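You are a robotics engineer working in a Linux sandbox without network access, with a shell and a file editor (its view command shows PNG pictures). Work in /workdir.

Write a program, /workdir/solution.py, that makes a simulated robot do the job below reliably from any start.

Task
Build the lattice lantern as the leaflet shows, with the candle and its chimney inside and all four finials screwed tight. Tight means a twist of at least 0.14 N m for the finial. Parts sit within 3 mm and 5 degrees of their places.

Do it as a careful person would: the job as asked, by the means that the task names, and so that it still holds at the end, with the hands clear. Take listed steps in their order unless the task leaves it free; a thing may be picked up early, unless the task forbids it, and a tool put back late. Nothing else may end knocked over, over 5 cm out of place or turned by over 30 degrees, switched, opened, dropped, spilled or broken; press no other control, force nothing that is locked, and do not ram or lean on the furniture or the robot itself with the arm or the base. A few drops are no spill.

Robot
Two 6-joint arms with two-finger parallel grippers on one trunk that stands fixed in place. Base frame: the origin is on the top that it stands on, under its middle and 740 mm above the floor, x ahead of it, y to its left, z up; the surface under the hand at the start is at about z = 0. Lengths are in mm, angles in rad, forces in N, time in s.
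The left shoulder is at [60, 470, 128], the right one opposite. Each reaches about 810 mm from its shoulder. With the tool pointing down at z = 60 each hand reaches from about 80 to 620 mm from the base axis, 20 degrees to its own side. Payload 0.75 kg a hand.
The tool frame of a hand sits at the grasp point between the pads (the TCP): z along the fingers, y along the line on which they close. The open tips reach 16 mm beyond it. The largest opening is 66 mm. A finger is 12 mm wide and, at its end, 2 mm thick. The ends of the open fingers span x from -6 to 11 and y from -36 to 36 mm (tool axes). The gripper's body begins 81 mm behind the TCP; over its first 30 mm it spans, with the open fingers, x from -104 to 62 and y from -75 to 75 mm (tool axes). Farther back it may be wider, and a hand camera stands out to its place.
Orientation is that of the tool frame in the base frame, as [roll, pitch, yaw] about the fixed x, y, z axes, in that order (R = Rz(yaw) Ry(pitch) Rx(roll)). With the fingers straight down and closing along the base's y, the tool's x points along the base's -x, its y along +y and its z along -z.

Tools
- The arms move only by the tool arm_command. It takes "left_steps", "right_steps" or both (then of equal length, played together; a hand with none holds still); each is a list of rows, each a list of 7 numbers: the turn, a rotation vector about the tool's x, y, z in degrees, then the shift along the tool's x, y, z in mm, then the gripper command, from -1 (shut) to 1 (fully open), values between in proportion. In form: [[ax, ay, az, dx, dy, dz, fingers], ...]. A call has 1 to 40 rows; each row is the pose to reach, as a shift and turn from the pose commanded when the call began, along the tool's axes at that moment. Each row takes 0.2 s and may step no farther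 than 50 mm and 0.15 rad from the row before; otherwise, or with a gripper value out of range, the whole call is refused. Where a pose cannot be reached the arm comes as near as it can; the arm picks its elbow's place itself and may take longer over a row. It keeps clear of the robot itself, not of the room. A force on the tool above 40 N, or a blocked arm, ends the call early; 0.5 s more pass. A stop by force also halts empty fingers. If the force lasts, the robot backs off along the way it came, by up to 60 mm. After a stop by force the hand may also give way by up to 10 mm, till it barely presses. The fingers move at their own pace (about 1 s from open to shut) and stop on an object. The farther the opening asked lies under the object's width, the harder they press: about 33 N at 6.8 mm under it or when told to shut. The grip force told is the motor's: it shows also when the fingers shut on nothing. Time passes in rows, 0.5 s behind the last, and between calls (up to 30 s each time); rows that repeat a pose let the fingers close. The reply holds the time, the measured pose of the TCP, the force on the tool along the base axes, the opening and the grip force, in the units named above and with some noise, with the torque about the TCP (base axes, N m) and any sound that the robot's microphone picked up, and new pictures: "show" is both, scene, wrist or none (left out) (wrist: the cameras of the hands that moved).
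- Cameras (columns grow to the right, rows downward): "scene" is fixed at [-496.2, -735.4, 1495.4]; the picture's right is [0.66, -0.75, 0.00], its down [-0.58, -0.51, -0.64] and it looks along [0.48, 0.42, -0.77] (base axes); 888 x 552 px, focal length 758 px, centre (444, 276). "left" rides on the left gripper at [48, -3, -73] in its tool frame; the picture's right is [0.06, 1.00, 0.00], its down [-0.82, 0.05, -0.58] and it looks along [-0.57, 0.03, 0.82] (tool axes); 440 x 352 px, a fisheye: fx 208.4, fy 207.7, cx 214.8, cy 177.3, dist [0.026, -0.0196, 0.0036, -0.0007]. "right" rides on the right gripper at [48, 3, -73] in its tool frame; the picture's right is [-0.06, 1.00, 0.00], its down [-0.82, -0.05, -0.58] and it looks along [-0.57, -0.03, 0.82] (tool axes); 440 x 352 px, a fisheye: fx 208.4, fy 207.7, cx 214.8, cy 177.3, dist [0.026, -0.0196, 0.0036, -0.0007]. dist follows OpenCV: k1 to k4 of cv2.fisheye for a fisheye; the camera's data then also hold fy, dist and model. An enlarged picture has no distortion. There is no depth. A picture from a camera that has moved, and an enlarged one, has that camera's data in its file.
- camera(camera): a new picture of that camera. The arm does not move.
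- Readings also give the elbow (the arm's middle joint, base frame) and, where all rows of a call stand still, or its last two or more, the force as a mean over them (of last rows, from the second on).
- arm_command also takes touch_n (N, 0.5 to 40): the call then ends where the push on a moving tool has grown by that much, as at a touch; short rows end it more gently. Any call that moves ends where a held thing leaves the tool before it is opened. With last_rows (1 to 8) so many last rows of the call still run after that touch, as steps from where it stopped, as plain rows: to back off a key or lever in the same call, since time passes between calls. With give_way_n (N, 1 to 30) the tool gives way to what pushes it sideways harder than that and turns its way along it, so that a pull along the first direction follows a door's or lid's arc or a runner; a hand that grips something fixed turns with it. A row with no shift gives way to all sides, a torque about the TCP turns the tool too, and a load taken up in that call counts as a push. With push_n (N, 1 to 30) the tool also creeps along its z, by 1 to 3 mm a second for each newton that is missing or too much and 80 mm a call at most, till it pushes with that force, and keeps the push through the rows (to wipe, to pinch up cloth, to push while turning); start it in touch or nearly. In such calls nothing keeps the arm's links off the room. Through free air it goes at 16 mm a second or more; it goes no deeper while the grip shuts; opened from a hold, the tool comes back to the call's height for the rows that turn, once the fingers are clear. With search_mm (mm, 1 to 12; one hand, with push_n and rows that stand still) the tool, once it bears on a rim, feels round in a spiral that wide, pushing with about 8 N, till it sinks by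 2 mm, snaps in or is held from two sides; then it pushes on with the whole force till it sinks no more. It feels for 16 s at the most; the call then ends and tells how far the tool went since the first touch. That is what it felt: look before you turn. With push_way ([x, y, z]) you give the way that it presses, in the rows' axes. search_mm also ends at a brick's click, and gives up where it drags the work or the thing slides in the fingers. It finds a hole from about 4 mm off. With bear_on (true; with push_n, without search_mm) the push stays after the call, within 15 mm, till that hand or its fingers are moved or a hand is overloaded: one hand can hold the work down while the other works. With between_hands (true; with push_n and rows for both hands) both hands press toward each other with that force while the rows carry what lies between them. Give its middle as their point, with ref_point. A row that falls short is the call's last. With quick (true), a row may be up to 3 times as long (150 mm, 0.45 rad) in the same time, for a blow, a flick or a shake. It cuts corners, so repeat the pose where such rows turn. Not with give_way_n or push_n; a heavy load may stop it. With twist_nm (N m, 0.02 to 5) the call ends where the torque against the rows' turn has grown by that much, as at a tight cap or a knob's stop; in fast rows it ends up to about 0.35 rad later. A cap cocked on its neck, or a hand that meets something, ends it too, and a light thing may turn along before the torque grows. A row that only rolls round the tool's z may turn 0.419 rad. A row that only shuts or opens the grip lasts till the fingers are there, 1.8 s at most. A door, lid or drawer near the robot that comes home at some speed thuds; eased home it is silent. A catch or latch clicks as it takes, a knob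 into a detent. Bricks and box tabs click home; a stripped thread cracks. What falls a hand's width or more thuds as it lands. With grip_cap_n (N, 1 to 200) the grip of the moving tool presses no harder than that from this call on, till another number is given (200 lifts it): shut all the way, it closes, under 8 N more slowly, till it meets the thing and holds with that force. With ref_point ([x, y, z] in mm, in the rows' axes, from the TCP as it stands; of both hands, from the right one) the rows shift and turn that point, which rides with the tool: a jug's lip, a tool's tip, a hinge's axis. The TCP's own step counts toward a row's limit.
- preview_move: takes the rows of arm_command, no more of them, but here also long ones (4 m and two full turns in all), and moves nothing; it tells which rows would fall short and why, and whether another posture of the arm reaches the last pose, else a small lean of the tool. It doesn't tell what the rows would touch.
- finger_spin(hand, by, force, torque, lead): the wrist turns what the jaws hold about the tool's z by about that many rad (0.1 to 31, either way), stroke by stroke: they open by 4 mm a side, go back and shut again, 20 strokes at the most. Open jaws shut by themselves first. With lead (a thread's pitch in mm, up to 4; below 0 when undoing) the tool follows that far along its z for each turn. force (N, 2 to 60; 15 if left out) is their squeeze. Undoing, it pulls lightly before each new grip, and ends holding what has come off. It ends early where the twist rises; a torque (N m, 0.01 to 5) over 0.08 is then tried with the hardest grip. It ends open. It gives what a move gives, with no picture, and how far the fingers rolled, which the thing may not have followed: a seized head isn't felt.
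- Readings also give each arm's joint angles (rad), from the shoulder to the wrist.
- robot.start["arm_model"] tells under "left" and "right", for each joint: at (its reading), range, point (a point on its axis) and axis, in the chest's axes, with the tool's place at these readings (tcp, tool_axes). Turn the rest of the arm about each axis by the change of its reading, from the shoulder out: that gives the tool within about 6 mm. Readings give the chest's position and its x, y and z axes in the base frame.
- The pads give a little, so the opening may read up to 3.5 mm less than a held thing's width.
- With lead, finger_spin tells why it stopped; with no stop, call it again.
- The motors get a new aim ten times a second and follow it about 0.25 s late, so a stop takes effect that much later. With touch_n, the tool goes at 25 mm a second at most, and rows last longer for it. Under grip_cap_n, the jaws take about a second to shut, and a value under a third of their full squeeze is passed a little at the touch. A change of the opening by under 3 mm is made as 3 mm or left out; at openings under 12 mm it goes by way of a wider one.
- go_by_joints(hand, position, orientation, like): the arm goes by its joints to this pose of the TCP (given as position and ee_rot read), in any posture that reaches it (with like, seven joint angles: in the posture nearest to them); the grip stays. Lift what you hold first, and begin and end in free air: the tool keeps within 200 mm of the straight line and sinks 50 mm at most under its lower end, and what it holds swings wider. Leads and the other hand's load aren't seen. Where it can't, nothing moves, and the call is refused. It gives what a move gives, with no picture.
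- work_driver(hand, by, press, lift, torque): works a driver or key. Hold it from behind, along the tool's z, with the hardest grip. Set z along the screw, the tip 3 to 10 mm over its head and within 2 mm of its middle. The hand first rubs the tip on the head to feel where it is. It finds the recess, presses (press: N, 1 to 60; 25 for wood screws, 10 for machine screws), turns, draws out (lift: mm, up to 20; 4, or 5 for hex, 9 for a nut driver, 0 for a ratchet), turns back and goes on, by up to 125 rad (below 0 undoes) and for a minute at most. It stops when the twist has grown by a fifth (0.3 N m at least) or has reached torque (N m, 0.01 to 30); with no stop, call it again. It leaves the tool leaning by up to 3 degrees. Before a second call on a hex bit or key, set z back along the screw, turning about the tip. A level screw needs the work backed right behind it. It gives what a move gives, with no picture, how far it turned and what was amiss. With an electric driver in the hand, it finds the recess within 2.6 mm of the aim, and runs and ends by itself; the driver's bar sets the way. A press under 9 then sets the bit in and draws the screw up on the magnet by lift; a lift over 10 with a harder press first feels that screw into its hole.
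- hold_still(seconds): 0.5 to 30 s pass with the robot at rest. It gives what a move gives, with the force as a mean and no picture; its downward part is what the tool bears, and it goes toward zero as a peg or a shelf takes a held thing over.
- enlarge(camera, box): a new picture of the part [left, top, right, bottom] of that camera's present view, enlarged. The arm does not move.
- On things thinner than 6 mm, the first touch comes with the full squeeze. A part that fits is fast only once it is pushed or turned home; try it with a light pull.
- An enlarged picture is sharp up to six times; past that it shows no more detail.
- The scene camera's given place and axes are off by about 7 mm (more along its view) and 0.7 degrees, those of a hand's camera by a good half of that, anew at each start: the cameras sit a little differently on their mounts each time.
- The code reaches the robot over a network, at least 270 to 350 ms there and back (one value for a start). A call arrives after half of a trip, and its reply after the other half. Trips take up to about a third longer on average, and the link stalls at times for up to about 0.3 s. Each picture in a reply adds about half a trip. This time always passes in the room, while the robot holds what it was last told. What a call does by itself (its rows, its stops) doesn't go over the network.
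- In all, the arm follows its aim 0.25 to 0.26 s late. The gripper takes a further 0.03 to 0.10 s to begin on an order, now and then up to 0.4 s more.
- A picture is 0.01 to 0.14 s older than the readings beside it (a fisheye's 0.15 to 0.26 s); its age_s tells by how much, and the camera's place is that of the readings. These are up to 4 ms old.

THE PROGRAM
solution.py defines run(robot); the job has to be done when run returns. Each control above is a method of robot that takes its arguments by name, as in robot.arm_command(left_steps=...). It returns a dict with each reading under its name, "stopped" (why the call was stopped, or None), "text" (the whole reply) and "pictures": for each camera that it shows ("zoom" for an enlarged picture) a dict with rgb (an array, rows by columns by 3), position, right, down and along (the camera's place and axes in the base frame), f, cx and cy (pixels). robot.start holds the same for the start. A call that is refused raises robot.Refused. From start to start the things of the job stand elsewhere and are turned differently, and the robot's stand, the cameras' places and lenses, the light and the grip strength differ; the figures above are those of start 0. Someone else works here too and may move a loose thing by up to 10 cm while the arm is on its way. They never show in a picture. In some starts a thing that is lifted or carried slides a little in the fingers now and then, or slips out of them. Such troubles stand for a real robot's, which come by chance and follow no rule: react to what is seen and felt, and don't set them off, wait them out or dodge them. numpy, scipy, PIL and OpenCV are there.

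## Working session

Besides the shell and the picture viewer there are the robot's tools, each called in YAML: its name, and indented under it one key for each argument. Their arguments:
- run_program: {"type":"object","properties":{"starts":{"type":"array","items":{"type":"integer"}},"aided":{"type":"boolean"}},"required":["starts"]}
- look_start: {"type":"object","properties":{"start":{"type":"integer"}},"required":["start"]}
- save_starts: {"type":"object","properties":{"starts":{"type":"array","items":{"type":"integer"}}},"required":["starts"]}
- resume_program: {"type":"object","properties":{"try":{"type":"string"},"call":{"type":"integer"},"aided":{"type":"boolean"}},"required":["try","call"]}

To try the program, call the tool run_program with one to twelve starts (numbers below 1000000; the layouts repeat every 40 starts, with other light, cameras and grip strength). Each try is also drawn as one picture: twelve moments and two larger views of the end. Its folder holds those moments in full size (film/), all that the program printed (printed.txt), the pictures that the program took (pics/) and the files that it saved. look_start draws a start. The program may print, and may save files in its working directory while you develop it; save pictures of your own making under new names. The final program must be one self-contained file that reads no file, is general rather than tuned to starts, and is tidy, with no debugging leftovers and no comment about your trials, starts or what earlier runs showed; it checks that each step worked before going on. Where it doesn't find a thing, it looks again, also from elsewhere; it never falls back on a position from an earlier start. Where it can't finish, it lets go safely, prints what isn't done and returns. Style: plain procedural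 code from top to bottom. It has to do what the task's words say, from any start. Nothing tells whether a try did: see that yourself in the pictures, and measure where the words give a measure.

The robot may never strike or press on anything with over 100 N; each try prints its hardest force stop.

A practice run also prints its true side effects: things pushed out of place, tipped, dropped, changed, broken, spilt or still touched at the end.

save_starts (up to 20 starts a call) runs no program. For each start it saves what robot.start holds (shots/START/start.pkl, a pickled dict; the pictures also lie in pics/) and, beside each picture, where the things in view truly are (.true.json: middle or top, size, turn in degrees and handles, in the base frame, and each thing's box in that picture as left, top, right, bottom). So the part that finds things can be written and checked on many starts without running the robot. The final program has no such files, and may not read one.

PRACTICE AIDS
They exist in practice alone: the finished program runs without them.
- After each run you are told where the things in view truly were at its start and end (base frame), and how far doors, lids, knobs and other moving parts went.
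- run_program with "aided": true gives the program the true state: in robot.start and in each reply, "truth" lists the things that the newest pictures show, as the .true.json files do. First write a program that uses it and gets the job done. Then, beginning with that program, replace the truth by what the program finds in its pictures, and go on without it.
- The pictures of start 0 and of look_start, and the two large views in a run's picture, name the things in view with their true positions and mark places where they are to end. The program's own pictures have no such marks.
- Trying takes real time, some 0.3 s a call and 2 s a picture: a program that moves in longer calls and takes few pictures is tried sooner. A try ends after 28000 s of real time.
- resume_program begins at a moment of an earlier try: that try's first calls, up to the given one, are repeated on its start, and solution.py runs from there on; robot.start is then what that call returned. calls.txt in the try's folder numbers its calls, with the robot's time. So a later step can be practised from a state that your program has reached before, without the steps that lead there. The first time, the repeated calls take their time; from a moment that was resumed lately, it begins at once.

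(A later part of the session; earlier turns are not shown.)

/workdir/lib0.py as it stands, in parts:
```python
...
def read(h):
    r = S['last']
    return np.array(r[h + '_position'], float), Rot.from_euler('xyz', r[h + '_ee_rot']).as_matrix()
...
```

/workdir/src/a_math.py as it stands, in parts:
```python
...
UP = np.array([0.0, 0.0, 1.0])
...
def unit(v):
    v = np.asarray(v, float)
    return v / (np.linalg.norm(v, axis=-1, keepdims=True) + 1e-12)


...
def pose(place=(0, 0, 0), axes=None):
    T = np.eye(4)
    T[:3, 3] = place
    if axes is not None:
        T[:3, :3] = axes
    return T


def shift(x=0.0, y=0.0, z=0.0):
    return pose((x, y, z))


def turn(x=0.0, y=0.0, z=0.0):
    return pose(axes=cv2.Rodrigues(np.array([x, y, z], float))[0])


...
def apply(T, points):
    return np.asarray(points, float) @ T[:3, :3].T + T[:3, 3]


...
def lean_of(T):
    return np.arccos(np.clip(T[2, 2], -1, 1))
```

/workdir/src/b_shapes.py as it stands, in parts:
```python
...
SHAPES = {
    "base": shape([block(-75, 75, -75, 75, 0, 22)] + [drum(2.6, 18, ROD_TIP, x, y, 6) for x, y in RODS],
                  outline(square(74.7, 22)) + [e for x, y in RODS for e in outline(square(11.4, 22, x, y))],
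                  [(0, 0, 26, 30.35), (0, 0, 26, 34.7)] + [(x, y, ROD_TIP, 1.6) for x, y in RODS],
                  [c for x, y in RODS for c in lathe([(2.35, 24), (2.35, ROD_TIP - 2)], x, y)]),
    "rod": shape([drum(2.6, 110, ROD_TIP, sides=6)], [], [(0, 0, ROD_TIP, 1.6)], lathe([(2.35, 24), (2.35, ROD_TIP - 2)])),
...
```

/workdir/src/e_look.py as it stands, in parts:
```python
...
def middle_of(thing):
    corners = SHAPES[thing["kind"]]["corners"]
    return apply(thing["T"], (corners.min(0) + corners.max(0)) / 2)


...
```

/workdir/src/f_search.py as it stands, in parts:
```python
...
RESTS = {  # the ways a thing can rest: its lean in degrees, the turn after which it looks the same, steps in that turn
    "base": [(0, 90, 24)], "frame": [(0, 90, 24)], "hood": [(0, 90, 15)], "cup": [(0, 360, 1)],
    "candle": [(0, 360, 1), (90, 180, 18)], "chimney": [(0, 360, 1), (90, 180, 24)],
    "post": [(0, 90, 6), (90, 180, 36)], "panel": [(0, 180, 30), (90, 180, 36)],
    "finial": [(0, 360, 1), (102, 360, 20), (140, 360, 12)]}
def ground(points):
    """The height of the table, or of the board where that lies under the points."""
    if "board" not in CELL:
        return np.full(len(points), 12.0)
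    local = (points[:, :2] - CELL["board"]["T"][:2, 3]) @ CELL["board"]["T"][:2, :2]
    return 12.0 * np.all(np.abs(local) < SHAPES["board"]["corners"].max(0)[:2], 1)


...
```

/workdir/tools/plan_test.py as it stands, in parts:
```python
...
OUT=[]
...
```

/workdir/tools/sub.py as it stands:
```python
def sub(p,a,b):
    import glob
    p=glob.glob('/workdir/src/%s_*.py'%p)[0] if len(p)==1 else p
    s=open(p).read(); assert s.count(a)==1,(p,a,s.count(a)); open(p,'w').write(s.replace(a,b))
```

```bash
cd /workdir && cat src/h_handle.py src/i_job.py; cat /tmp/main.py
```

```text
# ---------------------------------------------------------------- taking things and putting them in place

def miss(hand, T, point):
    """How far a point (tool frame) is from where it would be with the tool at T."""
    return difference(T @ pose(point), tool_pose(hand) @ pose(point))


def steer(hand, T, point, within, tries=5):
    for _ in range(tries):
        if length(miss(hand, T, point) * (1, 1, 0.2, 20, 20, 40)) < within:
            break
        servo(hand, T, point)


def squeeze(plan):
    set_fingers(plan["hand"], 0, PARTS[plan["thing"]["kind"]]["squeeze"])
    if not -4.5 < ARMS[plan["hand"]]["width"] - plan["width"] < 3:
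        raise Setback(f"the fingers missed the {plan['thing']['kind']}")


def grasp(plan):
    hand, thing = plan["hand"], plan["thing"]
    arm, kind = ARMS[hand], thing["kind"]
    park(OTHER[hand])
    thing["T"], arm["opening"] = plan["start"], min(66.0, plan["width"] + 14.0)
    travel(hand, posture(hand, shift(z=LIFT) @ thing["T"] @ plan["grip"]))
    spread = [2, 2, 0.5, 0.015, 0.015, 0.04] if lean_of(thing["T"]) < 0.1 else [2, 2, 1, 0.04, 0.04, 0.05]
    if refit(look_at(around(thing, 15), (hand, "scene")), [thing], [freedom([thing], spread)], (7, 2.5, 1.5)) < 0.3:
        raise Setback(f"the {kind} is not where it was")
    tool = thing["T"] @ plan["grip"]
    move_straight(hand, shift(z=18) @ tool)
    steer(hand, shift(z=16) @ tool, PAD, 1.5, 3)
    move_straight(hand, shift(z=1) @ tool, 6)
    steer(hand, tool, PAD, 0.7, 3)
    squeeze(plan)
    arm.update(held=thing, grasp=inverse(tool_pose(hand)) @ thing["T"])
    plan["start"] = thing["T"]


def rise(hand, height):
    """Go straight up by that height, or by as much of it as is in reach."""
    while height > 10 and reach(hand, shift(z=height) @ tool_pose(hand), 0.05) is None:
        height -= 10
    move_straight(hand, shift(z=height) @ tool_pose(hand), 8)


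def let_go(plan, height=LIFT):
    arm = ARMS[plan["hand"]]
    arm["held"] = None
    set_fingers(plan["hand"], arm["opening"] or max(plan["width"], arm["width"]) + 8)
    rise(plan["hand"], height)


def set_down(plan, T):
    """Bring the held thing to the pose T on the table, and let it go."""
    hand = plan["hand"]
    tool = T @ inverse(ARMS[hand]["grasp"])
    travel(hand, posture(hand, shift(z=LIFT) @ tool))
    move_straight(hand, shift(z=22) @ tool, 8)
    steer(hand, shift(z=20) @ tool, ARMS[hand]["grasp"][:3, 3], 1, 3)
    move_straight(hand, shift(z=-1) @ tool, 3)
    steer(hand, shift(z=-1) @ tool, PAD, 0.3, 1)
    let_go(plan)


def check_place(hand, thing):
    """Look how a thing has come to rest under the hand, and search for it where it is not there."""
    found = pin_down(thing, look_at(around(thing, 35), (hand, "scene")))
    log('PLACE', thing['kind'], middle_of(found) - middle_of(thing), np.degrees(lean_of(found['T'])), found['support'])
    thing["T"] = found["T"]
    if found["support"] < 0.45 or (thing["kind"] == "candle" and lean_of(thing["T"]) > 1):
        rise(hand, 100)
        find_again(thing)


def locate(views, thing, spread, about=None, axes=None):
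    """Fit the lantern and then a thing at it to the same views, so that the one is known closely against the other."""
    base, seated = CELL["base"], [other for other in all_but(thing) if "seat" in other]
    marks = [other for other in seated if other["kind"] in GUIDES.values()]
    frees = ([freedom([base] + seated, [1.5, 1.5, 0, 0, 0, 0.015])] + unsure(views)
             + [freedom([mark], [0.15, 0.15, 0, 0.001, 0.001, 0.004]) for mark in marks])
    fit(views, [base] + marks, THINGS, frees, (6, 2))
    free = freedom([thing], spread, about, axes)
    fit(views, [thing], THINGS, [free], (4 * max(spread), 2.5))
    fit(views, [thing, base] + marks, THINGS, [free] + frees, (1.5,))


def measure(hand, seat, slip):
    """Find where the held thing lies in the fingers, and where the lantern is."""
    arm, tool = ARMS[hand], tool_pose(hand)
    points = np.vstack([around(arm["held"], 12), ball(apply(place_of(seat), (0, 0, seat["entry"] - 10)), 45)])
    locate(look_at(points, (hand, OTHER[hand], "scene")), arm["held"], slip * np.array([1, 0.4, 1, 0.008, 0.025, 0.008]),
           apply(tool, PAD), tool[:3, :3])
    arm["grasp"] = inverse(tool) @ arm["held"]["T"]


SEATS = [{"kind": kind, "T": T, "entry": entry, "depth": depth, "hover": hover} for kind, entry, depth, hover, places in (
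    ("cup", 4, 4, 130, [shift(z=22)]), ("candle", 8, 8, 90, [shift(z=26)]), ("chimney", 14, 9, 85, [shift(z=26)]),
    ("post", 146, 9, 162, [shift(x, y, 16) for y in (-52, 52) for x in (52, -52)]),
    ("panel", 119, 9, 145, [turn(z=k * np.pi / 2) @ shift(0, -52, 22) for k in (0, 1, 3, 2)]),
    ("frame", 21, 9, 38, [shift(z=141)]), ("finial", 9, 4.5, 26, [shift(x, y, 153) for x, y in RODS]),
    ("hood", 6, 6, 50, [shift(z=147)])) for T in places]
GUIDES = {"candle": "cup", "chimney": "cup", "panel": "post", "hood": "frame"}


def place_of(seat):
    """Where a part belongs, given the play of the parts that guide it."""
    T = CELL["base"]["T"] @ seat["T"]
    guides = [thing for thing in THINGS if "seat" in thing and thing["kind"] == GUIDES.get(seat["kind"])
              and length(difference(thing["T"], T)[:2]) < 60]
    tops = [apply(guide["T"] - CELL["base"]["T"] @ guide["seat"]["T"], UP * SHAPES[guide["kind"]]["corners"].max(0))
            for guide in guides]
    return shift(*np.mean(tops, 0)[:2]) @ T if guides else T


def tool_over(hand, seat, height):
    return place_of(seat) @ shift(z=height) @ inverse(ARMS[hand]["grasp"])


def height_over(thing, seat):
    return thing["T"][2, 3] - place_of(seat)[2, 3]


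def sway(hand, T, sizes):
    """Press towards T while the hand sways to and fro through it, in ever new directions."""
    command = commands_for(hand, [posture(hand, T)])[0]
    k = np.arange(24)[:, None]
    swings = np.sin(np.pi * k / 23) * np.cos([1.0, 1.0, 0, 0.9, 0.9, 0.7] * k) * np.cos(0.3 * k - np.pi / 2 * np.arange(6))
    send(hand, [nudged(command, swing * sizes) for swing in swings])


def enter(hand, seat):
    """Start the held thing into its seat."""
    arm, entry, depth = ARMS[hand], seat["entry"], seat["depth"]
    for attempt in range(4):
        move_straight(hand, tool_over(hand, seat, entry + 7), 8)
        measure(hand, seat, 1)
        steer(hand, tool_over(hand, seat, entry + 3), arm["grasp"][:3, 3], 0.6)
        for height in (entry, entry - 2, entry - 4, entry - depth):
            if height_over(arm["held"], seat) > max(height, 1.0):
                servo(hand, tool_over(hand, seat, max(height, height_over(arm["held"], seat) - 4)), arm["grasp"][:3, 3], 0.8)
        for size in (2, 3):
            if height_over(arm["held"], seat) > entry - depth / 2:
                sway(hand, tool_over(hand, seat, entry - 6), np.array([size, size, 0, 0, 0, 0.01]))
        if height_over(arm["held"], seat) < entry - depth / 2:
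            return
        move_straight(hand, tool_over(hand, seat, entry + 14), 8)
    raise Setback(f"the {seat['kind']} does not go in")


def push_home(hand, seat, drop):
    arm, kind = ARMS[hand], seat["kind"]
    if height_over(arm["held"], seat) > drop + 30:
        set_fingers(hand, 0, 4)
        while height_over(arm["held"], seat) > drop + 12:
            before = height_over(arm["held"], seat)
            move_straight(hand, tool_over(hand, seat, max(drop + 8, before - 30)), 5)
            if height_over(arm["held"], seat) > before - 2:
                raise Setback(f"the {kind} sticks")
    move_straight(hand, tool_over(hand, seat, drop - 1), 4)
    if not drop and height_over(arm["held"], seat) > 1:
        sway(hand, tool_over(hand, seat, -2), np.array([1.5, 1.5, 0, 0.015, 0.015, 0.04]))


def roll(hand, angle, stride, **options):
    """Roll the wrist to that angle."""
    by = angle - ARMS[hand]["joints"][5]
    send(hand, [ARMS[hand]["command"] @ turn(z=a) for a in np.linspace(0, by, 2 + int(abs(by) / stride))[1:]], **options)


def screw(plan):
    """Turn a finial down stroke by stroke till it stands a twist well over the one asked for."""
    hand, seat, finial = plan["hand"], plan["seat"], plan["thing"]
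    arm = ARMS[hand]
    arm["held"] = None
    park(OTHER[hand])
    for stroke in range(12):
        try:
            roll(hand, 2.75, 0.14, twist_nm=0.2)
        except Setback:
            for _ in range(6):
                roll(hand, arm["joints"][5] + 0.02, 0.01)
                log('  twist', arm['twist'], arm['joints'][5], lead_of(hand)[5])
                if arm["twist"] > 0.22:
                    seat["tight"] = True
                    return
        set_fingers(hand, 34)
        roll(hand, -2.8, 0.4)
        finial["T"] = place_of(seat) @ shift(z=max(0, 4 - 0.7 * stroke))
        locate(look_at(ball(finial["T"][:3, 3], 60), (hand, "scene")), finial, [0.3, 0.3, 1.5, 0, 0, 0])
        log('  H', height_over(finial, seat), np.degrees(yaw_of(CELL['base']['T'])))
        upright = turn(z=np.arctan2(*tool_pose(hand)[1::-1, 0])) @ turn(x=np.pi)
        steer(hand, pose(apply(place_of(seat), (0, 0, 20.5))) @ upright, (0, 0, 12), 0.6, 4)
        squeeze(plan)
    raise Setback("the finial does not get tight")


def insert(plan):
    """Take a part to its seat, or take hold again of one that is not yet home."""
    hand, thing, seat = plan["hand"], plan["thing"], plan["seat"]
    seat["T"] = seat["T"] @ inverse(place_of(seat)) @ plan["end"]
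    grasp(plan)
    if "part" not in seat:
        rise(hand, LIFT)
        postures = [posture(hand, tool_over(hand, seat, z)) for z in (seat["entry"], plan["drop"], seat["hover"])]
        travel(hand, postures[-1])
        watch(OTHER[hand], apply(place_of(seat), (0, 0, seat["entry"] + 5)), postures)
        measure(hand, seat, 2.5)
        enter(hand, seat)
        seat["part"], thing["seat"] = thing, seat
    if seat["kind"] == "finial":
        screw(plan)
    else:
        push_home(hand, seat, plan["drop"])
    let_go(plan, LIFT if seat["entry"] > 100 else max(LIFT, seat["hover"]))


def is_seated(seat, hand):
    """Look whether the part that the hand has let go sits in its seat."""
    thing = seat["part"]
    if ARMS[OTHER[hand]]["parked"]:
        watch(OTHER[hand], apply(place_of(seat), (0, 0, seat["entry"] + 5)), [ARMS[hand]["joints"]])
    views, results = look_at(around(thing, 30), (*HANDS, "scene")), []
    for thing["T"] in (place_of(seat) @ shift(z=2), thing["T"]):
        locate(views, thing, [1, 1, 3, 0.015, 0.015, 0.06], middle_of(thing))
        results.append((thing["support"], inverse(place_of(seat)) @ thing["T"]))
    support, offset = max(results, key=lambda result: result[0])
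    thing["T"], period = place_of(seat) @ offset, 2 * np.pi / PARTS[seat["kind"]]["turns"]
    twisted = period > 1 and abs((yaw_of(offset) + period / 2) % period - period / 2) > 0.06
    log("RESULT", thing["kind"], difference(offset, np.eye(4)) * DEG, [r[0].round(2) for r in results])
    if support < 0.3:
        find_again(thing)
    elif length(offset[:2, 3]) < 2.3 and offset[2, 3] < 1.8 and lean_of(offset) < 0.045 and not twisted:
        return seat["kind"] != "finial" or "tight" in seat
    elif seat["kind"] not in ("post", "panel", "frame", "finial"):
        del thing["seat"], seat["part"]
    return False


# ---------------------------------------------------------------- the job

def plans_for(seat):
    """Ways to get on with a seat: a move straight to it or, failing that, to a spot from where it can go on."""
    kind, goal = seat["kind"], place_of(seat)
    tilts = (0, 0) if kind == "finial" else (0, 70)
    if "part" in seat:
        period = 2 * np.pi / PARTS[kind]["turns"]
        return [dict(way, seat=seat, drop=0, end=goal @ turn(z=round(yaw_of(inverse(goal) @ way["start"]) / period) * period))
                for way in takings(seat["part"], surroundings(seat["part"]), tilts)]
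    hands = [hand for hand in HANDS if SIDE[hand] * seat["T"][1, 3] > -10]
    loose = sorted([thing for thing in THINGS if thing["kind"] == kind and "seat" not in thing],
                   key=lambda thing: -SIDE[hands[0]] * thing["T"][1, 3])
    drops = (0, 10, 20, 30) if kind in ("post", "panel") else (0,)
    plans = ranked([dict(plan, seat=seat) for thing in loose for solids in [surroundings(thing)]
                    for plan in moves(takings(thing, solids, tilts), goal, solids, seat["hover"], drops)])
    for thing in loose if kind != "panel" else ():
        plans = plans or moves_aside(thing, hands) or plans_to_free(thing)
    return plans


def plans_to_free(thing):
    """Ways to move a thing to any open place, or else to move away a neighbour that is in the way of that."""
    plans = moves_aside(thing, HANDS) or (moves_aside(thing, HANDS, True) if lean_of(thing["T"]) > 1 else [])
    for other in all_but(thing) if not plans and not takings(thing, surroundings(thing)) else ():
        if other["kind"] in MOVABLE and "seat" not in other and takings(thing, surroundings(thing, other)):
            plans = plans or moves_aside(other, HANDS, lean_of(other["T"]) > 1)
    return plans


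def carry_out(plans):
    if not plans:
        raise Setback("no hand can take the part as it lies")
    plan = CELL["under way"] = plans[0]
    log("PLAN", plan["thing"]["kind"], plan["hand"], 'tilt', plan["tilt"], 'drop', plan["drop"], 'merit %.0f' % plan["merit"], plan['start'][:3, 3].round(), 'lean %d' % np.degrees(lean_of(plan['start'])), 'seat' if 'seat' in plan else plan['end'][:3, 3].round())
    if "seat" in plan:
        plan["seat"]["hand"] = plan["hand"]
        insert(plan)
    else:
        grasp(plan)
        rise(plan["hand"], LIFT)
        set_down(plan, plan["end"])
    del CELL["under way"]
    if "seat" not in plan:
        check_place(plan["hand"], plan["thing"])


def recover():
    """After a move that broke off: put back what is still held, draw back, and find out where the part is."""
    if "under way" not in CELL:
        return
    plan = CELL["under way"]
    hand, thing, seat = plan["hand"], plan["thing"], plan.get("seat")
    if ARMS[hand]["adrift"]:
        fix_command(hand)
    held = ARMS[hand]["held"] and ARMS[hand]["width"] > plan["width"] / 2
    over = seat and length(difference(thing["T"], place_of(seat))[:2]) < 10
    if over and (not held or height_over(thing, seat) < seat["entry"] - seat["depth"] / 2):
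        seat["part"], thing["seat"] = thing, seat
    if held and "seat" not in thing and thing["kind"] != "rod":
        set_down(plan, plan["start"])
    else:
        let_go(plan, 130 if over and seat["entry"] < 100 else LIFT)
    del CELL["under way"]
    if "seat" not in thing and thing["kind"] != "rod":
        check_place(hand, thing)


def persist(step, tries):
    """Repeat a step till it reports that it is done."""
    for _ in range(tries):
        try:
            recover()
            if step():
                return
        except (Setback, CELL["robot"].Refused) as setback:
            print(f"Trying again: {setback}."); log('SETBACK', setback)
    raise Setback("it did not work in many tries")


def fill(seat):
    """One move towards filling a seat. Tells whether it is filled."""
    if "part" in seat and is_seated(seat, seat["hand"]):
        return True
    if missing(seat["kind"]):
        look_for([seat["kind"]], [WORK_AREA])
    carry_out(plans_for(seat))
    return False


HOME = np.array([295.0, 5.0])
MOVABLE = ("cup", "candle", "chimney", "hood", "finial")


def draw_near():
    """One pull at a rod that slides the base towards where both hands reach all of it. Tells whether it is there."""
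    base, way = CELL["base"], HOME - CELL["base"]["T"][:2, 3]
    solids, pulls = surroundings(base)[1], [(length(way) - 7, None, None)]
    for x, y in RODS:
        for distance in range(5, 100, 5):
            T = base["T"] @ shift(*distance * unit((x, y)))
            if gap([{"kind": "base", "T": T}], solids) < 8:
                break
            pulls.append((length(T[:2, 3] - HOME), shift(x, y), T @ inverse(base["T"])))
    _, corner, motion = min(pulls, key=lambda pull: pull[0])
    at_home, plans = bodies([{"kind": "base", "T": shift(*way) @ base["T"]}]), []
    for thing in [thing for thing in THINGS if thing["kind"] in MOVABLE and length(way) > 15]:
        plans = plans or (plans_to_free(thing) if gap([thing], at_home) < 20 else [])
    if plans:
        carry_out(plans)
    elif corner is not None:
        pull({"kind": "rod", "T": base["T"] @ corner}, motion)
    return not plans and corner is None


def pull(rod, motion):
    base, plans = CELL["base"], takings(rod, surroundings())
    if not plans:
        raise Setback("no hand can take the base by its rod")
    hand, before = plans[0]["hand"], rod["T"]
    CELL["under way"] = plans[0]
    grasp(plans[0])
    move_straight(hand, shift(z=2) @ motion @ tool_pose(hand), 4)
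    let_go(plans[0])
    del CELL["under way"]
    base["T"] = shift(*(rod["T"] - before)[:2, 3]) @ base["T"]
    free = freedom([base], [3, 3, 0, 0, 0, 0.1], rod["T"][:3, 3])
    refit(look_at(around(base, 25), (hand, "scene")), [base], [free], (25, 8, 3, 1.5))
    log('BASE', base['T'][:2, 3], np.degrees(yaw_of(base['T'])))


def begin(robot):
    pictures = robot.start["pictures"]
    CELL.update(robot=robot, calls=-1, lenses=pictures, scene=camera_pose(pictures["scene"]))
    for hand in HANDS:
        ARMS[hand] = {"stand": SHOULDERS[hand], "zero": np.zeros(6), "held": None, "opening": 66.0,
                      "adrift": True, "parked": False}
    take_readings(robot.start)
    for hand, arm in ARMS.items():
        arm["mount"] = arm["given mount"] = inverse(arm["read"]) @ camera_pose(pictures[hand])
    THINGS[:] = [{"kind": "room", "T": np.eye(4)}, UNKNOWN]


def get_bearings():
    park_both()
    find_base()
    calibrate()
    THINGS.append(CELL["base"])
    return True


def take_stock():
    """Find the parts. Finials that are hidden now can wait till the board is clearer."""
    look_for(COUNTS, [WORK_AREA])
    if any(missing(kind) for kind in COUNTS if kind != "finial"):
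        return False
    THINGS.extend([{"kind": "holder", "T": thing["T"]} for thing in THINGS if thing["kind"] == "panel"])
    return True


def run(robot):
    try:
        begin(robot); persist(get_bearings,3); log(CELL['misfits']); checkpoint('calibrated')
        persist(take_stock,3); checkpoint('stock')
        if LAST>=0: persist(draw_near,16); checkpoint('towed')
        for k,seat in enumerate(SEATS[:max(0,LAST)]):
            persist(lambda: fill(seat),TRIES); checkpoint('seat%d'%k)
        park_both(); print('ALL DONE')
    except Exception: log(traceback.format_exc()); print(traceback.format_exc()[-200:]); checkpoint('end')
LAST=17; TRIES=8
```

```bash
cd /workdir && for f in tools/build.sh tools/hooks.py tools/plan_test.py tools/env.py tools/show.py tools/sub.py tools/dv.sh tools/resume.py tools/truths.py; do echo "#### $f"; cat $f; done
```

```text
#### tools/build.sh
#!/bin/bash
# tools/build.sh main.py  -> dev solution.py
cd /workdir; cat src/[a-y]_*.py tools/hooks.py "$@" > solution.py; python3 -m py_compile solution.py
#### tools/hooks.py
# ---- development hooks (never in the final program)
import pickle, time, traceback, os
np.set_printoptions(suppress=True, linewidth=220, precision=2)
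def log(*a):
    with open('dev.txt', 'a') as f: print(CELL.get('calls'), *a, file=f)
def dump(name, obj):
    with open(name, 'ab') as f: pickle.dump(obj, f)
def state(): return ({k: v for k, v in CELL.items() if k != 'robot'} | {'lenses': {c: dict(l, rgb=np.broadcast_to(np.uint8(0), l['rgb'].shape[:2] + (0,))) for c, l in CELL['lenses'].items()}}, ARMS, THINGS)
def checkpoint(tag):
    log('CHECKPOINT', tag, 'cpu', round(time.process_time())); dump('states.pkl', (CELL['calls'], tag, state()))
def restore(robot, blob):
    c, a, t = pickle.loads(blob); CELL.update(c, robot=robot); ARMS.update(a); THINGS[:] = [UNKNOWN if x['kind'] == 'unknown' else x for x in t]
def slim(v): return {k: x for k, x in v.items() if k not in ('rgb', 'gradients', 'seat', 'maps')}
_snap = snap; ZOOMS = []
def snap(camera, points):
    vs = _snap(camera, points)
    for v in vs: v['call'] = CELL['calls']; ZOOMS.append(0); v['zoom'] = len(ZOOMS) - 1; dump('views.pkl', slim(v))
    return vs
_fit = fit
QUIET = []
def fit(views, targets, things, frees, reaches=(6, 2.5, 1.5)):
    before = [t['T'] for t in targets]; vb = [v['T'] for v in views]
    s = _fit(views, targets, things, frees, reaches)
    if not QUIET and reaches[-1] < 2:
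        log(' fit', ' '.join('%s %.2f' % (t['kind'], t.get('support', 0)) for t in targets[:2]), '|', ' '.join('%s%s %.2f/%d' % (v.get('camera', '?')[0], v.get('call'), v.get('support', 0), v.get('seen', 0)) for v in views[:4]), '|',
            *[np.round(f['basis'] @ f['moved'] * [1, 1, 1, 57.3, 57.3, 57.3], 1) for f in frees[:2]])
        dump('fits.pkl', dict(call=CELL['calls'], views=[slim(v) for v in views], targets=[slim(t) for t in targets], things=[slim(t) for t in things], before=before, vb=vb))
    return s
_take = take_readings
def take_readings(reply):
    r = _take(reply); CELL['reply'] = {k: v for k, v in reply.items() if k not in ('pictures', 'arm_model')}
    dump('reads.pkl', dict(CELL['reply'], call=CELL['calls']))
    if reply['stopped']: log('STOPPED', reply['stopped'])
    return r
_adjust = adjust
def adjust(s):
    m = _adjust(s); CELL['misfits'] = (len(m),len(s)); return m
DEG = np.array([1, 1, 1, 57.3, 57.3, 57.3])
_servo = servo
def servo(hand, T, point, *a, **k):
    e0 = miss(hand, T, point); r = _servo(hand, T, point, *a, **k); e1 = miss(hand, T, point)
    log('  servo', np.round(e1[:3], 1), 'z %.1f' % apply(tool_pose(hand), point)[2])
    return r
_set_fingers = set_fingers
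def set_fingers(hand, *a, **k):
    _set_fingers(hand, *a, **k); log('  fingers', hand, a, ARMS[hand]['width'], CELL['reply'][hand + '_grasp_force'], CELL['reply'].get('sound', ''))
_send = send
def send(h, poses, **k):
    J = lambda T: joints_for(inverse(SHOULDERS[h]) @ T)
    q0, c0 = ARMS[h]['joints'], J(ARMS[h]['command'])
    _send(h, poses, **k)
    dump('moves.pkl', dict(call=CELL['calls'], hand=h, q0=q0, c0=c0, rows=[J(T) for T in poses[-4:]], n=len(poses), q1=ARMS[h]['joints'], held=ARMS[h]['held'] and ARMS[h]['held']['kind']))
_pin = pin_down
def pin_down(guess, views):
    QUIET.append(1); t = _pin(guess, views); QUIET.pop()
    vs = [v for v in views if inside(v, project(v, middle_of(t)), -20)]
    dump('pins.pkl', dict(call=CELL['calls'], views=[slim(v) for v in vs], targets=[slim(t)], things=[slim(x) for x in THINGS]))
    return t
_survey = survey
def survey(area):
    vs = _survey(area); dump('surveys.pkl', dict(call=CELL['calls'], area=area, views=[slim(v) for v in vs], things=[slim(x) for x in THINGS])); log('SURVEY', np.round(area).ravel()); return vs
def _wrap(name):
    f = globals()[name]
    def g(hand, T, *a, **k):
        r = f(hand, T, *a, **k); point = ARMS[hand]['grasp'][:3, 3] if ARMS[hand]['held'] else PAD
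        log('  ' + name[:5], '->', np.round(miss(hand, T, point) * DEG, 1), 'z %.1f' % apply(tool_pose(hand), point)[2], 'lead', np.round(lead_of(hand) * 1000).astype(int), 'Fz %d' % CELL['reply'][hand + '_ft_force'][2])
        return r
    globals()[name] = g
_wrap('sway'); _wrap('move_straight')
def relink():
    for t in THINGS:
        if 'seat' in t:
            k = min(range(len(SEATS)), key=lambda k: 1000 * (SEATS[k]['kind'] != t['kind']) + length(difference(SEATS[k]['T'], t['seat']['T'])[:2])); SEATS[k] = t['seat']
#### tools/plan_test.py
exec(open('/workdir/tools/det_test.py').read().split("if __name__")[0])
import copy
def log(*a): pass
S0=copy.deepcopy(SEATS)
def world(s):
    set_state('013_start3'); SEATS[:]=copy.deepcopy(S0); rnd=np.random.default_rng(s)
    for h in HANDS: ARMS[h].update(stand=SHOULDERS[h],zero=np.zeros(6),parked=True)
    T=truths.load(s%40); p=min([x['centre'] for x in T if x['name']=='grooved post'],key=lambda c:c[1])
    CELL['base']={'kind':'base','T':shift(p[0]-55,p[1]-150,12)}; CELL['board']={'kind':'board','T':shift(p[0]-77,p[1]-150,0)}
    THINGS[1:]=[CELL['base'],CELL['board']]
    for x in T:
        g={'kind':NAME[x['name']]}; g['T']=turn(z=np.radians(x['yaw']) if x['tilt']<3 else rnd.uniform(-3,3))@turn(x=np.radians(x['tilt']))
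        if 3<=x['tilt']<30 or x['tilt']>115:
            d=np.array(x['centre'][:2])-CELL['board']['T'][:2,3]; e=np.abs(np.abs(d)-(148,375)); n=np.eye(3)[e.argmin()]*np.sign(d[e.argmin()])
            g['T']=turn(*np.cross(UP,n)*np.radians(x['tilt']))@turn(z=np.radians(x['yaw']))
        g['T']=pose(x['centre']-middle_of(g))@g['T']; THINGS.append(g)
        if g['kind']=='panel': THINGS.append({'kind':'holder','T':g['T']})
    while missing('finial'):
        g={'kind':'finial','T':shift(rnd.uniform(110,480),rnd.uniform(-400,340),11)@turn(z=rnd.uniform(-3,3))@turn(x=1.78)}; g['T'][2,3]+=ground(g['T'][None,:3,3])[0]
        if gap([g],surroundings()[1])>18 and gap([g],surroundings()[0])>-2 and np.ptp(ground(around(g,5)))==0 and min(length((g['T']-SHOULDERS[h])[:2,3]) for h in HANDS)<540: THINGS.append(g)
OUT=[]
def carry_out(plans):
    if not plans: raise Setback('none')
    p=plans[0]; t=p['thing']
    if 'seat' in p:
        t.update(T=p['end'],seat=p['seat']); p['seat']['part']=t; p['seat']['T']=inverse(CELL['base']['T'])@p['end']
        if p['merit']<-35 and t['kind']!='finial' or lean_of(p['start'])>1: OUT.append('%s(%d,%d,%d)'%(t['kind'][:3],p['merit'],p['tilt'],p['drop']))
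    else: t['T']=p['rest']; OUT.append('%s%s%s%d'%(t['kind'][:3] if t['kind']!='finial' else '','_' if lean_of(t['T'])>1 else '>',p['hand'][0],p['tilt']))
def pull(rod,motion):
    if not takings(rod,surroundings()): raise Setback('rod')
    CELL['base']['T']=motion@CELL['base']['T']; OUT.append('P')
if __name__=='__main__':
  for s in eval(sys.argv[1]):
    world(s); OUT[:]=[]; t0=time.time(); seat={'kind':'tow'}
    try:
        for _ in range(14):
            CELL['calls']+=1
            if draw_near(): break
        OUT.append(str(CELL['base']['T'][:2,3].round().astype(int)))
        for seat in SEATS:
            for _ in range(6):
                CELL['calls']+=1
                if 'part' not in seat: carry_out(plans_for(seat))
            if 'part' not in seat: raise Setback('loop')
    except Setback as e: OUT.append('FAIL %s %s'%(seat['kind'],e))
    print(s,'%ds'%(time.time()-t0),*OUT,flush=True)
#### tools/env.py
import os,glob
os.environ['OMP_NUM_THREADS']='1'
exec(compile(''.join(open(f).read() for f in sorted(glob.glob('/workdir/src/[a-y]_*.py'))),'/workdir/solution.py','exec'))
exec(open('/workdir/tools/dev.py').read())
def loads(f):
    out=[]
    with open(f,'rb') as h:
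        while True:
            try: out.append(pickle.load(h))
            except EOFError: return out
def rundir(run): return sorted(glob.glob(f'/workdir/runs/{run}'))[-1]
def reload_view(run,v):
    c=loadpic(zooms(run)[v['zoom']]); return {**make_view(c,v['T']),**v}
def set_state(run,call=10**9):
    n,tag,(c,a,t)=[s for s in loads(rundir(run)+'/states.pkl') if s[0]<=call][-1]
    CELL.clear(); CELL.update(c); ARMS.update(a); THINGS[:]=t; return n,tag
class Fake:
    """ideal arms, no pictures"""
    Refused=ValueError
    def __init__(s,start): s.start=start; s.r=dict(start); s.T={h:pose(start[h+'_position'],Rotation.from_euler('xyz',start[h+'_ee_rot']).as_matrix()) for h in HANDS}; s.rows=0; s.n=0
    def out(s):
        for h in HANDS: s.r[h+'_position']=s.T[h][:3,3]; s.r[h+'_ee_rot']=Rotation.from_matrix(s.T[h][:3,:3]).as_euler('xyz')
        s.n+=1; return s.r
    def go_by_joints(s,hand,position,orientation): s.T[hand]=pose(position,Rotation.from_euler('xyz',orientation).as_matrix()); return s.out()
    def arm_command(s,**k):
        for h in HANDS:
            if h+'_steps' in k:
                P=[np.eye(4)]+[nudged(np.eye(4),np.r_[r[3:6],np.radians(r[:3])]) for r in k[h+'_steps']]
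                for a,b in zip(P,P[1:]): d=difference(a,b); assert length(d[:3])<=50 and length(d[3:])<=.15,d
                s.T[h]=s.T[h]@P[-1]; s.rows+=len(P)-1; s.r[h+'_width']=33*(1+k[h+'_steps'][-1][6])
        return s.out()

def zooms(run): return sorted(glob.glob(rundir(run)+'/pics/*zoom.png'),key=lambda f:int(os.path.basename(f).split('_')[0]))
class Replay:
    Refused=ValueError
    def __init__(s,run):
        s.start=pickle.load(open('/workdir/shots/%d/start.pkl'%int(rundir(run).split('start')[1]),'rb')); s.R=loads(rundir(run)+'/reads.pkl')[1:]; s.Z=zooms(run)
    def arm_command(s,**k): return s.R.pop(0)
    go_by_joints=arm_command
    def enlarge(s,**k): return {'pictures':{'zoom':loadpic(s.Z.pop(0))}}
#### tools/show.py
# tools/show.py RUN call [call..]  -> overlays of the fits made at those calls
exec(open('/workdir/tools/env.py').read())
run=sys.argv[1]; F=loads(rundir(run)+'/fits.pkl'); ims=[]; L=[]
for c in sys.argv[2:]:
    f=[f for f in F if f['call']==int(c)][-1]
    for v in f['views'][:4]:
        V=reload_view(run,v); sc=520/V['rgb'].shape[0]; im=overlay(V,f['targets'] if not os.environ.get('RAW') else [],f['things'],sc)
        w=im.shape[1]; im=im[:,max(0,w//2-260):w//2+260]; ims.append(im); L.append('%s %s'%(v['camera'],v['call']))
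sheet(ims,3 if len(ims)!=4 else 2,labels=L)
#### tools/sub.py
def sub(p,a,b):
    import glob
    p=glob.glob('/workdir/src/%s_*.py'%p)[0] if len(p)==1 else p
    s=open(p).read(); assert s.count(a)==1,(p,a,s.count(a)); open(p,'w').write(s.replace(a,b))
#### tools/dv.sh
#!/bin/bash
cat /workdir/runs/$1/dev.txt | sed 's/  */ /g; s/\[ /[/g; s/ \]/]/g; s/-0\. /0 /g; s/-0\.\]/0]/g; s/\. / /g; s/\.\]/]/g; s/\b0\././g' | cut -c1-${2:-190}
#### tools/resume.py
# tools/resume.py RUN TAG main.py -> dev solution.py that restores that checkpoint
exec(open('/workdir/tools/env.py').read())
import base64,zlib,subprocess
run,tag,main=sys.argv[1:4]
n,tag,st=[s for s in loads(rundir(run)+'/states.pkl') if s[1]==tag or str(s[0])==tag][-1]
open('/tmp/blob.py','w').write('import base64, zlib\nBLOB = zlib.decompress(base64.b64decode(%r))\n'%base64.b64encode(zlib.compress(pickle.dumps(st))))
subprocess.run(['/workdir/tools/build.sh','/tmp/blob.py',main]); print('resume',os.path.basename(rundir(run)),'call',n)
#### tools/truths.py
import json,glob,sys
def load(s):
    out=[]
    for c in ['scene','left','right']:
        for t in json.load(open(f'/workdir/shots/{s}/pics/000_{c}.true.json'))['things']:
            if not any(o['name']==t['name'] and o.get('centre')==t.get('centre') for o in out): out.append(t)
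    return out
if __name__=='__main__':
  for s in map(int,sys.argv[1:]):
    print('---',s)
    T=sorted(load(s),key=lambda t:t['name'])
    last=None
    for t in T:
        if t['name']!=last: print('\n  ' if last else '  ',t['name'],end=': ')
        last=t['name']
        print([int(x) for x in t['centre']],int(t['yaw']),t['tilt'],end=' | ')
    print()
```

```bash
cd /workdir && python3 - <<'E'
exec(open('tools/sub.py').read())
sub('tools/plan_test.py',"else: t['T']=p['rest']; OUT","""else:
        t['T']=p['end']; l=lean_of(t['T']); want=np.radians(RESTS[t['kind']][int(l>1)][0]); ax=unit(np.cross(UP,t['T'][:3,2])); m=middle_of(t)
        t['T']=pose(m)@turn(*ax*(want-l))@pose(-m)@t['T']; t['T']=shift(z=ground(m[None])[0]-apply(t['T'],SHAPES[t['kind']]['corners'])[:,2].min())@t['T']
        OUT""")
E
(timeout 400 python3 tools/plan_test.py "[4,8,32,33,43,44,51]" > /tmp/p1.txt 2>&1 &) ; timeout 400 python3 tools/plan_test.py "[3,11,21,27,31,61,67,71]"; cat /tmp/p1.txt; tools/build.sh /tmp/main.py
```

```text
3 12s P P [293   6] >r-60 >r60 >r60 FAIL finial none
11 6s P [311 -26] FAIL panel none
21 12s P P [293   6] can(-19,-70,0) >l70 _l100 >l-70 >r70 FAIL finial none
27 17s P P P [294   6] _r100 >l70 >r-70 >r60 FAIL finial none
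31 15s _r-95 P P P [294   6] >l30 >l30 _r100 >r-70 _r-100 >r60
61 12s P P [293   6] can(-18,70,0) >l70 >l60 >r60 _r100 >r-70
67 15s P P P [294   6] _r-70 _r95 >l70 >l60 _r100 >r-70 FAIL finial none
71 20s P [368 -33] pan(-42,-70,20) >l0 >l0 >l0 >l0 >l0 >l0 FAIL finial loop
4 21s >l-70 P [343  -8] can(-18,-70,0) >l-70 >l60 >l30 >l30 >l0 >l0 FAIL finial loop
8 13s _r100 P P P [294   6] >l60 _l100 >l-70 >r-70 FAIL finial none
32 20s [325  10] >l70 >l70 >r60 >l-70 >r0 >r0 >r0 >r0 >r0 FAIL finial loop
33 15s >l60 P P [293   6] _r-130 _l100 >l-70 >r-70 FAIL finial none
43 13s P P [293   6] _r100 >l70 _r100 >l70 >r70 >r60
44 20s >l60 P [347 -12] can(-18,70,0) pan(-35,-70,20) >l30 >l60 >l30 >l0 >l0 >l0 FAIL finial loop
51 6s P [314 -29] FAIL panel none
```

run_program:
  starts: [6,14,0,25]

```text
start 6: the program ran to its end; ended at 1280 s after 566 calls; force stops 1, the hardest at 56 N; side effects: none; picture: runs/023_start6/film.png
truly, at the start (base frame, mm): grooved post middle [380.0, 325.0, 75.0], turned -90.0 degrees; lattice panel middle [240.0, 295.0, 71.0], turned 0.0 degrees; grooved post middle [380.0, 270.0, 75.0], turned -90.0 degrees; lattice panel middle [240.0, 250.0, 71.0], turned 0.0 degrees; grooved post middle [380.0, 215.0, 75.0], turned -90.0 degrees; lattice panel middle [240.0, 205.0, 71.0], turned 0.0 degrees; grooved post middle [380.0, 160.0, 75.0], turned -90.0 degrees; lattice panel middle [240.0, 160.0, 71.0], turned 0.0 degrees; candle cup middle [216.0, -200.0, 21.0], turned 80.0 degrees; pillar candle middle [308.0, -309.0, 42.0], turned -25.0 degrees; chimney middle [180.0, -343.0, 65.0], turned 25.0 degrees; top frame middle [358.0, -187.0, 18.0], turned 169.0 degrees; copper hood middle [421.0, -352.0, 38.0],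 turned 105.0 degrees; finial middle [198.0, 61.0, 21.0], turned 126.0 degrees; finial middle [127.0, -195.0, 9.0], turned 145.0 degrees; finial middle [132.0, 85.0, 15.0], turned -173.0 degrees
truly, at the end (base frame, mm): grooved post middle [345.0, -53.0, 91.0], turned -92.0 degrees; lattice panel middle [240.0, 295.0, 71.0], turned 0.0 degrees; grooved post middle [242.0, -50.0, 91.0], turned -92.0 degrees; lattice panel middle [240.0, 250.0, 71.0], turned 0.0 degrees; grooved post middle [380.0, 215.0, 75.0], turned -90.0 degrees; lattice panel middle [240.0, 205.0, 71.0], turned 0.0 degrees; grooved post middle [380.0, 160.0, 75.0], turned -90.0 degrees; lattice panel middle [240.0, 160.0, 71.0], turned 0.0 degrees; candle cup middle [296.0, 1.0, 43.0], turned -72.0 degrees; pillar candle middle [296.0, 1.0, 68.0], turned 32.0 degrees; chimney middle [295.0, 0.0, 91.0], turned -162.0 degrees; top frame middle [358.0, -187.0, 18.0], turned 169.0 degrees; copper hood middle [421.0, -352.0, 38.0], turned 105.0 degrees; finial middle [124.0, -227.0, 15.0], turned -114.0 degrees; finial middle [128.0, -187.0, 9.0], turned 137.0 degrees; finial middle [132.0, 85.0, 15.0], turned -173.0 degrees
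Trying again: stopped in row 9 (right hand): the force on the tool passed its limit at 56 N (the readings are from after the stop); the commanded pose is now the measured one.
oint('seat%d'%k)
    ~~~~~~~^^^^^^^^^^^^^^^^^^^^^^^^^^
  File "solution.py", line 1449, in persist
    raise Setback("it did not work in many tries")
<run_path>.Setback: it did not work in many tries

start 14: the program ran to its end; ended at 1077 s after 444 calls; force stops 0; side effects: none; picture: runs/023_start14/film.png
truly, at the start (base frame, mm): grooved post middle [430.0, 275.0, 75.0], turned -90.0 degrees; lattice panel middle [290.0, 245.0, 71.0], turned 0.0 degrees; grooved post middle [430.0, 220.0, 75.0], turned -90.0 degrees; lattice panel middle [290.0, 200.0, 71.0], turned 0.0 degrees; grooved post middle [430.0, 165.0, 75.0], turned -90.0 degrees; lattice panel middle [290.0, 155.0, 71.0], turned 0.0 degrees; grooved post middle [430.0, 110.0, 75.0], turned -90.0 degrees; lattice panel middle [290.0, 110.0, 71.0], turned 0.0 degrees; candle cup middle [270.0, -190.0, 21.0], turned -90.0 degrees; pillar candle middle [229.0, -254.0, 42.0], turned -69.0 degrees; chimney middle [232.0, -398.0, 65.0], turned 101.0 degrees; top frame middle [410.0, -220.0, 18.0], turned -90.0 degrees; copper hood middle [448.0, -357.0, 38.0], turned 57.0 degrees; finial middle [290.0, -258.0, 21.0], turned -48.0 degrees; finial middle [221.0, -81.0, 21.0], turned -147.0 degrees; finial middle [195.0, 74.0, 9.0], turned 138.0 degrees
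truly, at the end (base frame, mm): grooved post middle [356.0, -44.0, 97.0], turned -89.0 degrees; lattice panel middle [290.0, 245.0, 71.0], turned 0.0 degrees; grooved post middle [430.0, 220.0, 75.0], turned -90.0 degrees; lattice panel middle [290.0, 200.0, 71.0], turned 0.0 degrees; grooved post middle [430.0, 165.0, 75.0], turned -90.0 degrees; lattice panel middle [290.0, 155.0, 71.0], turned 0.0 degrees; grooved post middle [430.0, 110.0, 75.0], turned -90.0 degrees; lattice panel middle [290.0, 110.0, 71.0], turned 0.0 degrees; candle cup middle [302.0, 6.0, 43.0], turned 129.0 degrees; pillar candle middle [302.0, 7.0, 68.0], turned -27.0 degrees; chimney middle [302.0, 6.0, 91.0], turned -47.0 degrees; top frame middle [410.0, -220.0, 18.0], turned -90.0 degrees; copper hood middle [448.0, -357.0, 38.0], turned 57.0 degrees; finial middle [290.0, -258.0, 21.0], turned -48.0 degrees; finial middle [442.0, -478.0, 15.0], turned -24.0 degrees; finial middle [195.0, 74.0, 9.0], turned 138.0 degrees
oint('seat%d'%k)
    ~~~~~~~^^^^^^^^^^^^^^^^^^^^^^^^^^
  File "solution.py", line 1449, in persist
    raise Setback("it did not work in many tries")
<run_path>.Setback: it did not work in many tries

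start 0: the program ran to its end; ended at 982 s after 428 calls; force stops 0; side effects: ln base tipped; picture: runs/023_start0/film.png
truly, at the start (base frame, mm): grooved post middle [430.0, 325.0, 75.0], turned -90.0 degrees; lattice panel middle [290.0, 295.0, 71.0], turned 0.0 degrees; grooved post middle [430.0, 270.0, 75.0], turned -90.0 degrees; lattice panel middle [290.0, 250.0, 71.0], turned 0.0 degrees; grooved post middle [430.0, 215.0, 75.0], turned -90.0 degrees; lattice panel middle [290.0, 205.0, 71.0], turned 0.0 degrees; grooved post middle [430.0, 160.0, 75.0], turned -90.0 degrees; lattice panel middle [290.0, 160.0, 71.0], turned 0.0 degrees; candle cup middle [270.0, -140.0, 21.0], turned -90.0 degrees; pillar candle middle [150.0, -125.0, 16.0], turned 91.0 degrees; chimney middle [234.0, -261.0, 65.0], turned 144.0 degrees; top frame middle [410.0, -170.0, 18.0], turned -90.0 degrees; copper hood middle [310.0, -376.0, 36.0], turned -123.0 degrees; finial middle [370.0, 170.0, 21.0], turned -135.0 degrees; finial middle [179.0, 178.0, 9.0], turned -130.0 degrees; finial middle [342.0, -263.0, 21.0], turned -29.0 degrees
truly, at the end (base frame, mm): grooved post middle [430.0, 325.0, 75.0], turned -90.0 degrees; lattice panel middle [290.0, 295.0, 71.0], turned 0.0 degrees; grooved post middle [430.0, 270.0, 75.0], turned -90.0 degrees; lattice panel middle [290.0, 250.0, 71.0], turned 0.0 degrees; grooved post middle [430.0, 215.0, 75.0], turned -90.0 degrees; lattice panel middle [290.0, 205.0, 71.0], turned 0.0 degrees; grooved post middle [430.0, 160.0, 75.0], turned -90.0 degrees; lattice panel middle [290.0, 160.0, 71.0], turned 0.0 degrees; candle cup middle [316.0, -164.0, 21.0], turned -145.0 degrees; pillar candle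 middle [443.0, -180.0, 34.0], turned 80.0 degrees; chimney middle [292.0, 8.0, 65.0], turned -40.0 degrees; top frame middle [430.0, -157.0, 18.0], turned -88.0 degrees; copper hood middle [310.0, -376.0, 36.0], turned -123.0 degrees; finial middle [370.0, 170.0, 21.0], turned -135.0 degrees; finial middle [179.0, 178.0, 9.0], turned -130.0 degrees; finial middle [342.0, -264.0, 21.0], turned -29.0 degrees
Trying again: no hand can take the part as it lies.
Trying again: no hand can take the part as it lies.
Trying again: no hand can take the part as it lies.
Trying again: no hand can take the part as it lies.
Trying again: no hand can take the part as it lies.
Trying again: no hand can take the part as it lies.
Trying again: no hand can take the part as it lies.
oint('seat%d'%k)
    ~~~~~~~^^^^^^^^^^^^^^^^^^^^^^^^^^
  File "solution.py", line 1449, in persist
    raise Setback("it did not work in many tries")
<run_path>.Setback: it did not work in many tries

start 25: the program ran to its end; ended at 684 s after 178 calls; force stops 0; side effects: none; picture: runs/023_start25/film.png
truly, at the start (base frame, mm): grooved post middle [380.0, 325.0, 75.0], turned -90.0 degrees; lattice panel middle [240.0, 295.0, 71.0], turned 0.0 degrees; grooved post middle [380.0, 270.0, 75.0], turned -90.0 degrees; lattice panel middle [240.0, 250.0, 71.0], turned 0.0 degrees; grooved post middle [380.0, 215.0, 75.0], turned -90.0 degrees; lattice panel middle [240.0, 205.0, 71.0], turned 0.0 degrees; grooved post middle [380.0, 160.0, 75.0], turned -90.0 degrees; lattice panel middle [240.0, 160.0, 71.0], turned 0.0 degrees; candle cup middle [181.0, -135.0, 21.0], turned 3.0 degrees; pillar candle middle [114.0, -51.0, 16.0], turned 90.0 degrees; chimney middle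 [82.0, -261.0, 25.0], turned 89.0 degrees; top frame middle [360.0, -170.0, 18.0], turned -90.0 degrees; copper hood middle [409.0, -290.0, 38.0], turned -91.0 degrees; finial middle [167.0, 95.0, 21.0], turned -90.0 degrees; finial middle [215.0, -22.0, 21.0], turned -168.0 degrees; finial middle [247.0, -129.0, 21.0], turned 139.0 degrees
truly, at the end (base frame, mm): grooved post middle [380.0, 325.0, 75.0], turned -90.0 degrees; lattice panel middle [240.0, 295.0, 71.0], turned 0.0 degrees; grooved post middle [380.0, 270.0, 75.0], turned -90.0 degrees; lattice panel middle [240.0, 250.0, 71.0], turned 0.0 degrees; grooved post middle [380.0, 215.0, 75.0], turned -90.0 degrees; lattice panel middle [240.0, 205.0, 71.0], turned 0.0 degrees; grooved post middle [380.0, 160.0, 75.0], turned -90.0 degrees; lattice panel middle [240.0, 160.0, 71.0], turned 0.0 degrees; candle cup middle [181.0, -135.0, 21.0], turned 3.0 degrees; pillar candle middle [114.0, -51.0, 16.0], turned 90.0 degrees; chimney middle [82.0, -261.0, 25.0], turned 89.0 degrees; top frame middle [360.0, -170.0, 18.0], turned -90.0 degrees; copper hood middle [409.0, -290.0, 38.0], turned -91.0 degrees; finial middle [167.0, 95.0, 21.0], turned -90.0 degrees; finial middle [215.0, -22.0, 21.0], turned -168.0 degrees; finial middle [247.0, -129.0, 21.0], turned 139.0 degrees
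tock,3); checkpoint('stock')
    ~~~~~~~^^^^^^^^^^^^^^
  File "solution.py", line 1449, in persist
    raise Setback("it did not work in many tries")
<run_path>.Setback: it did not work in many tries
```

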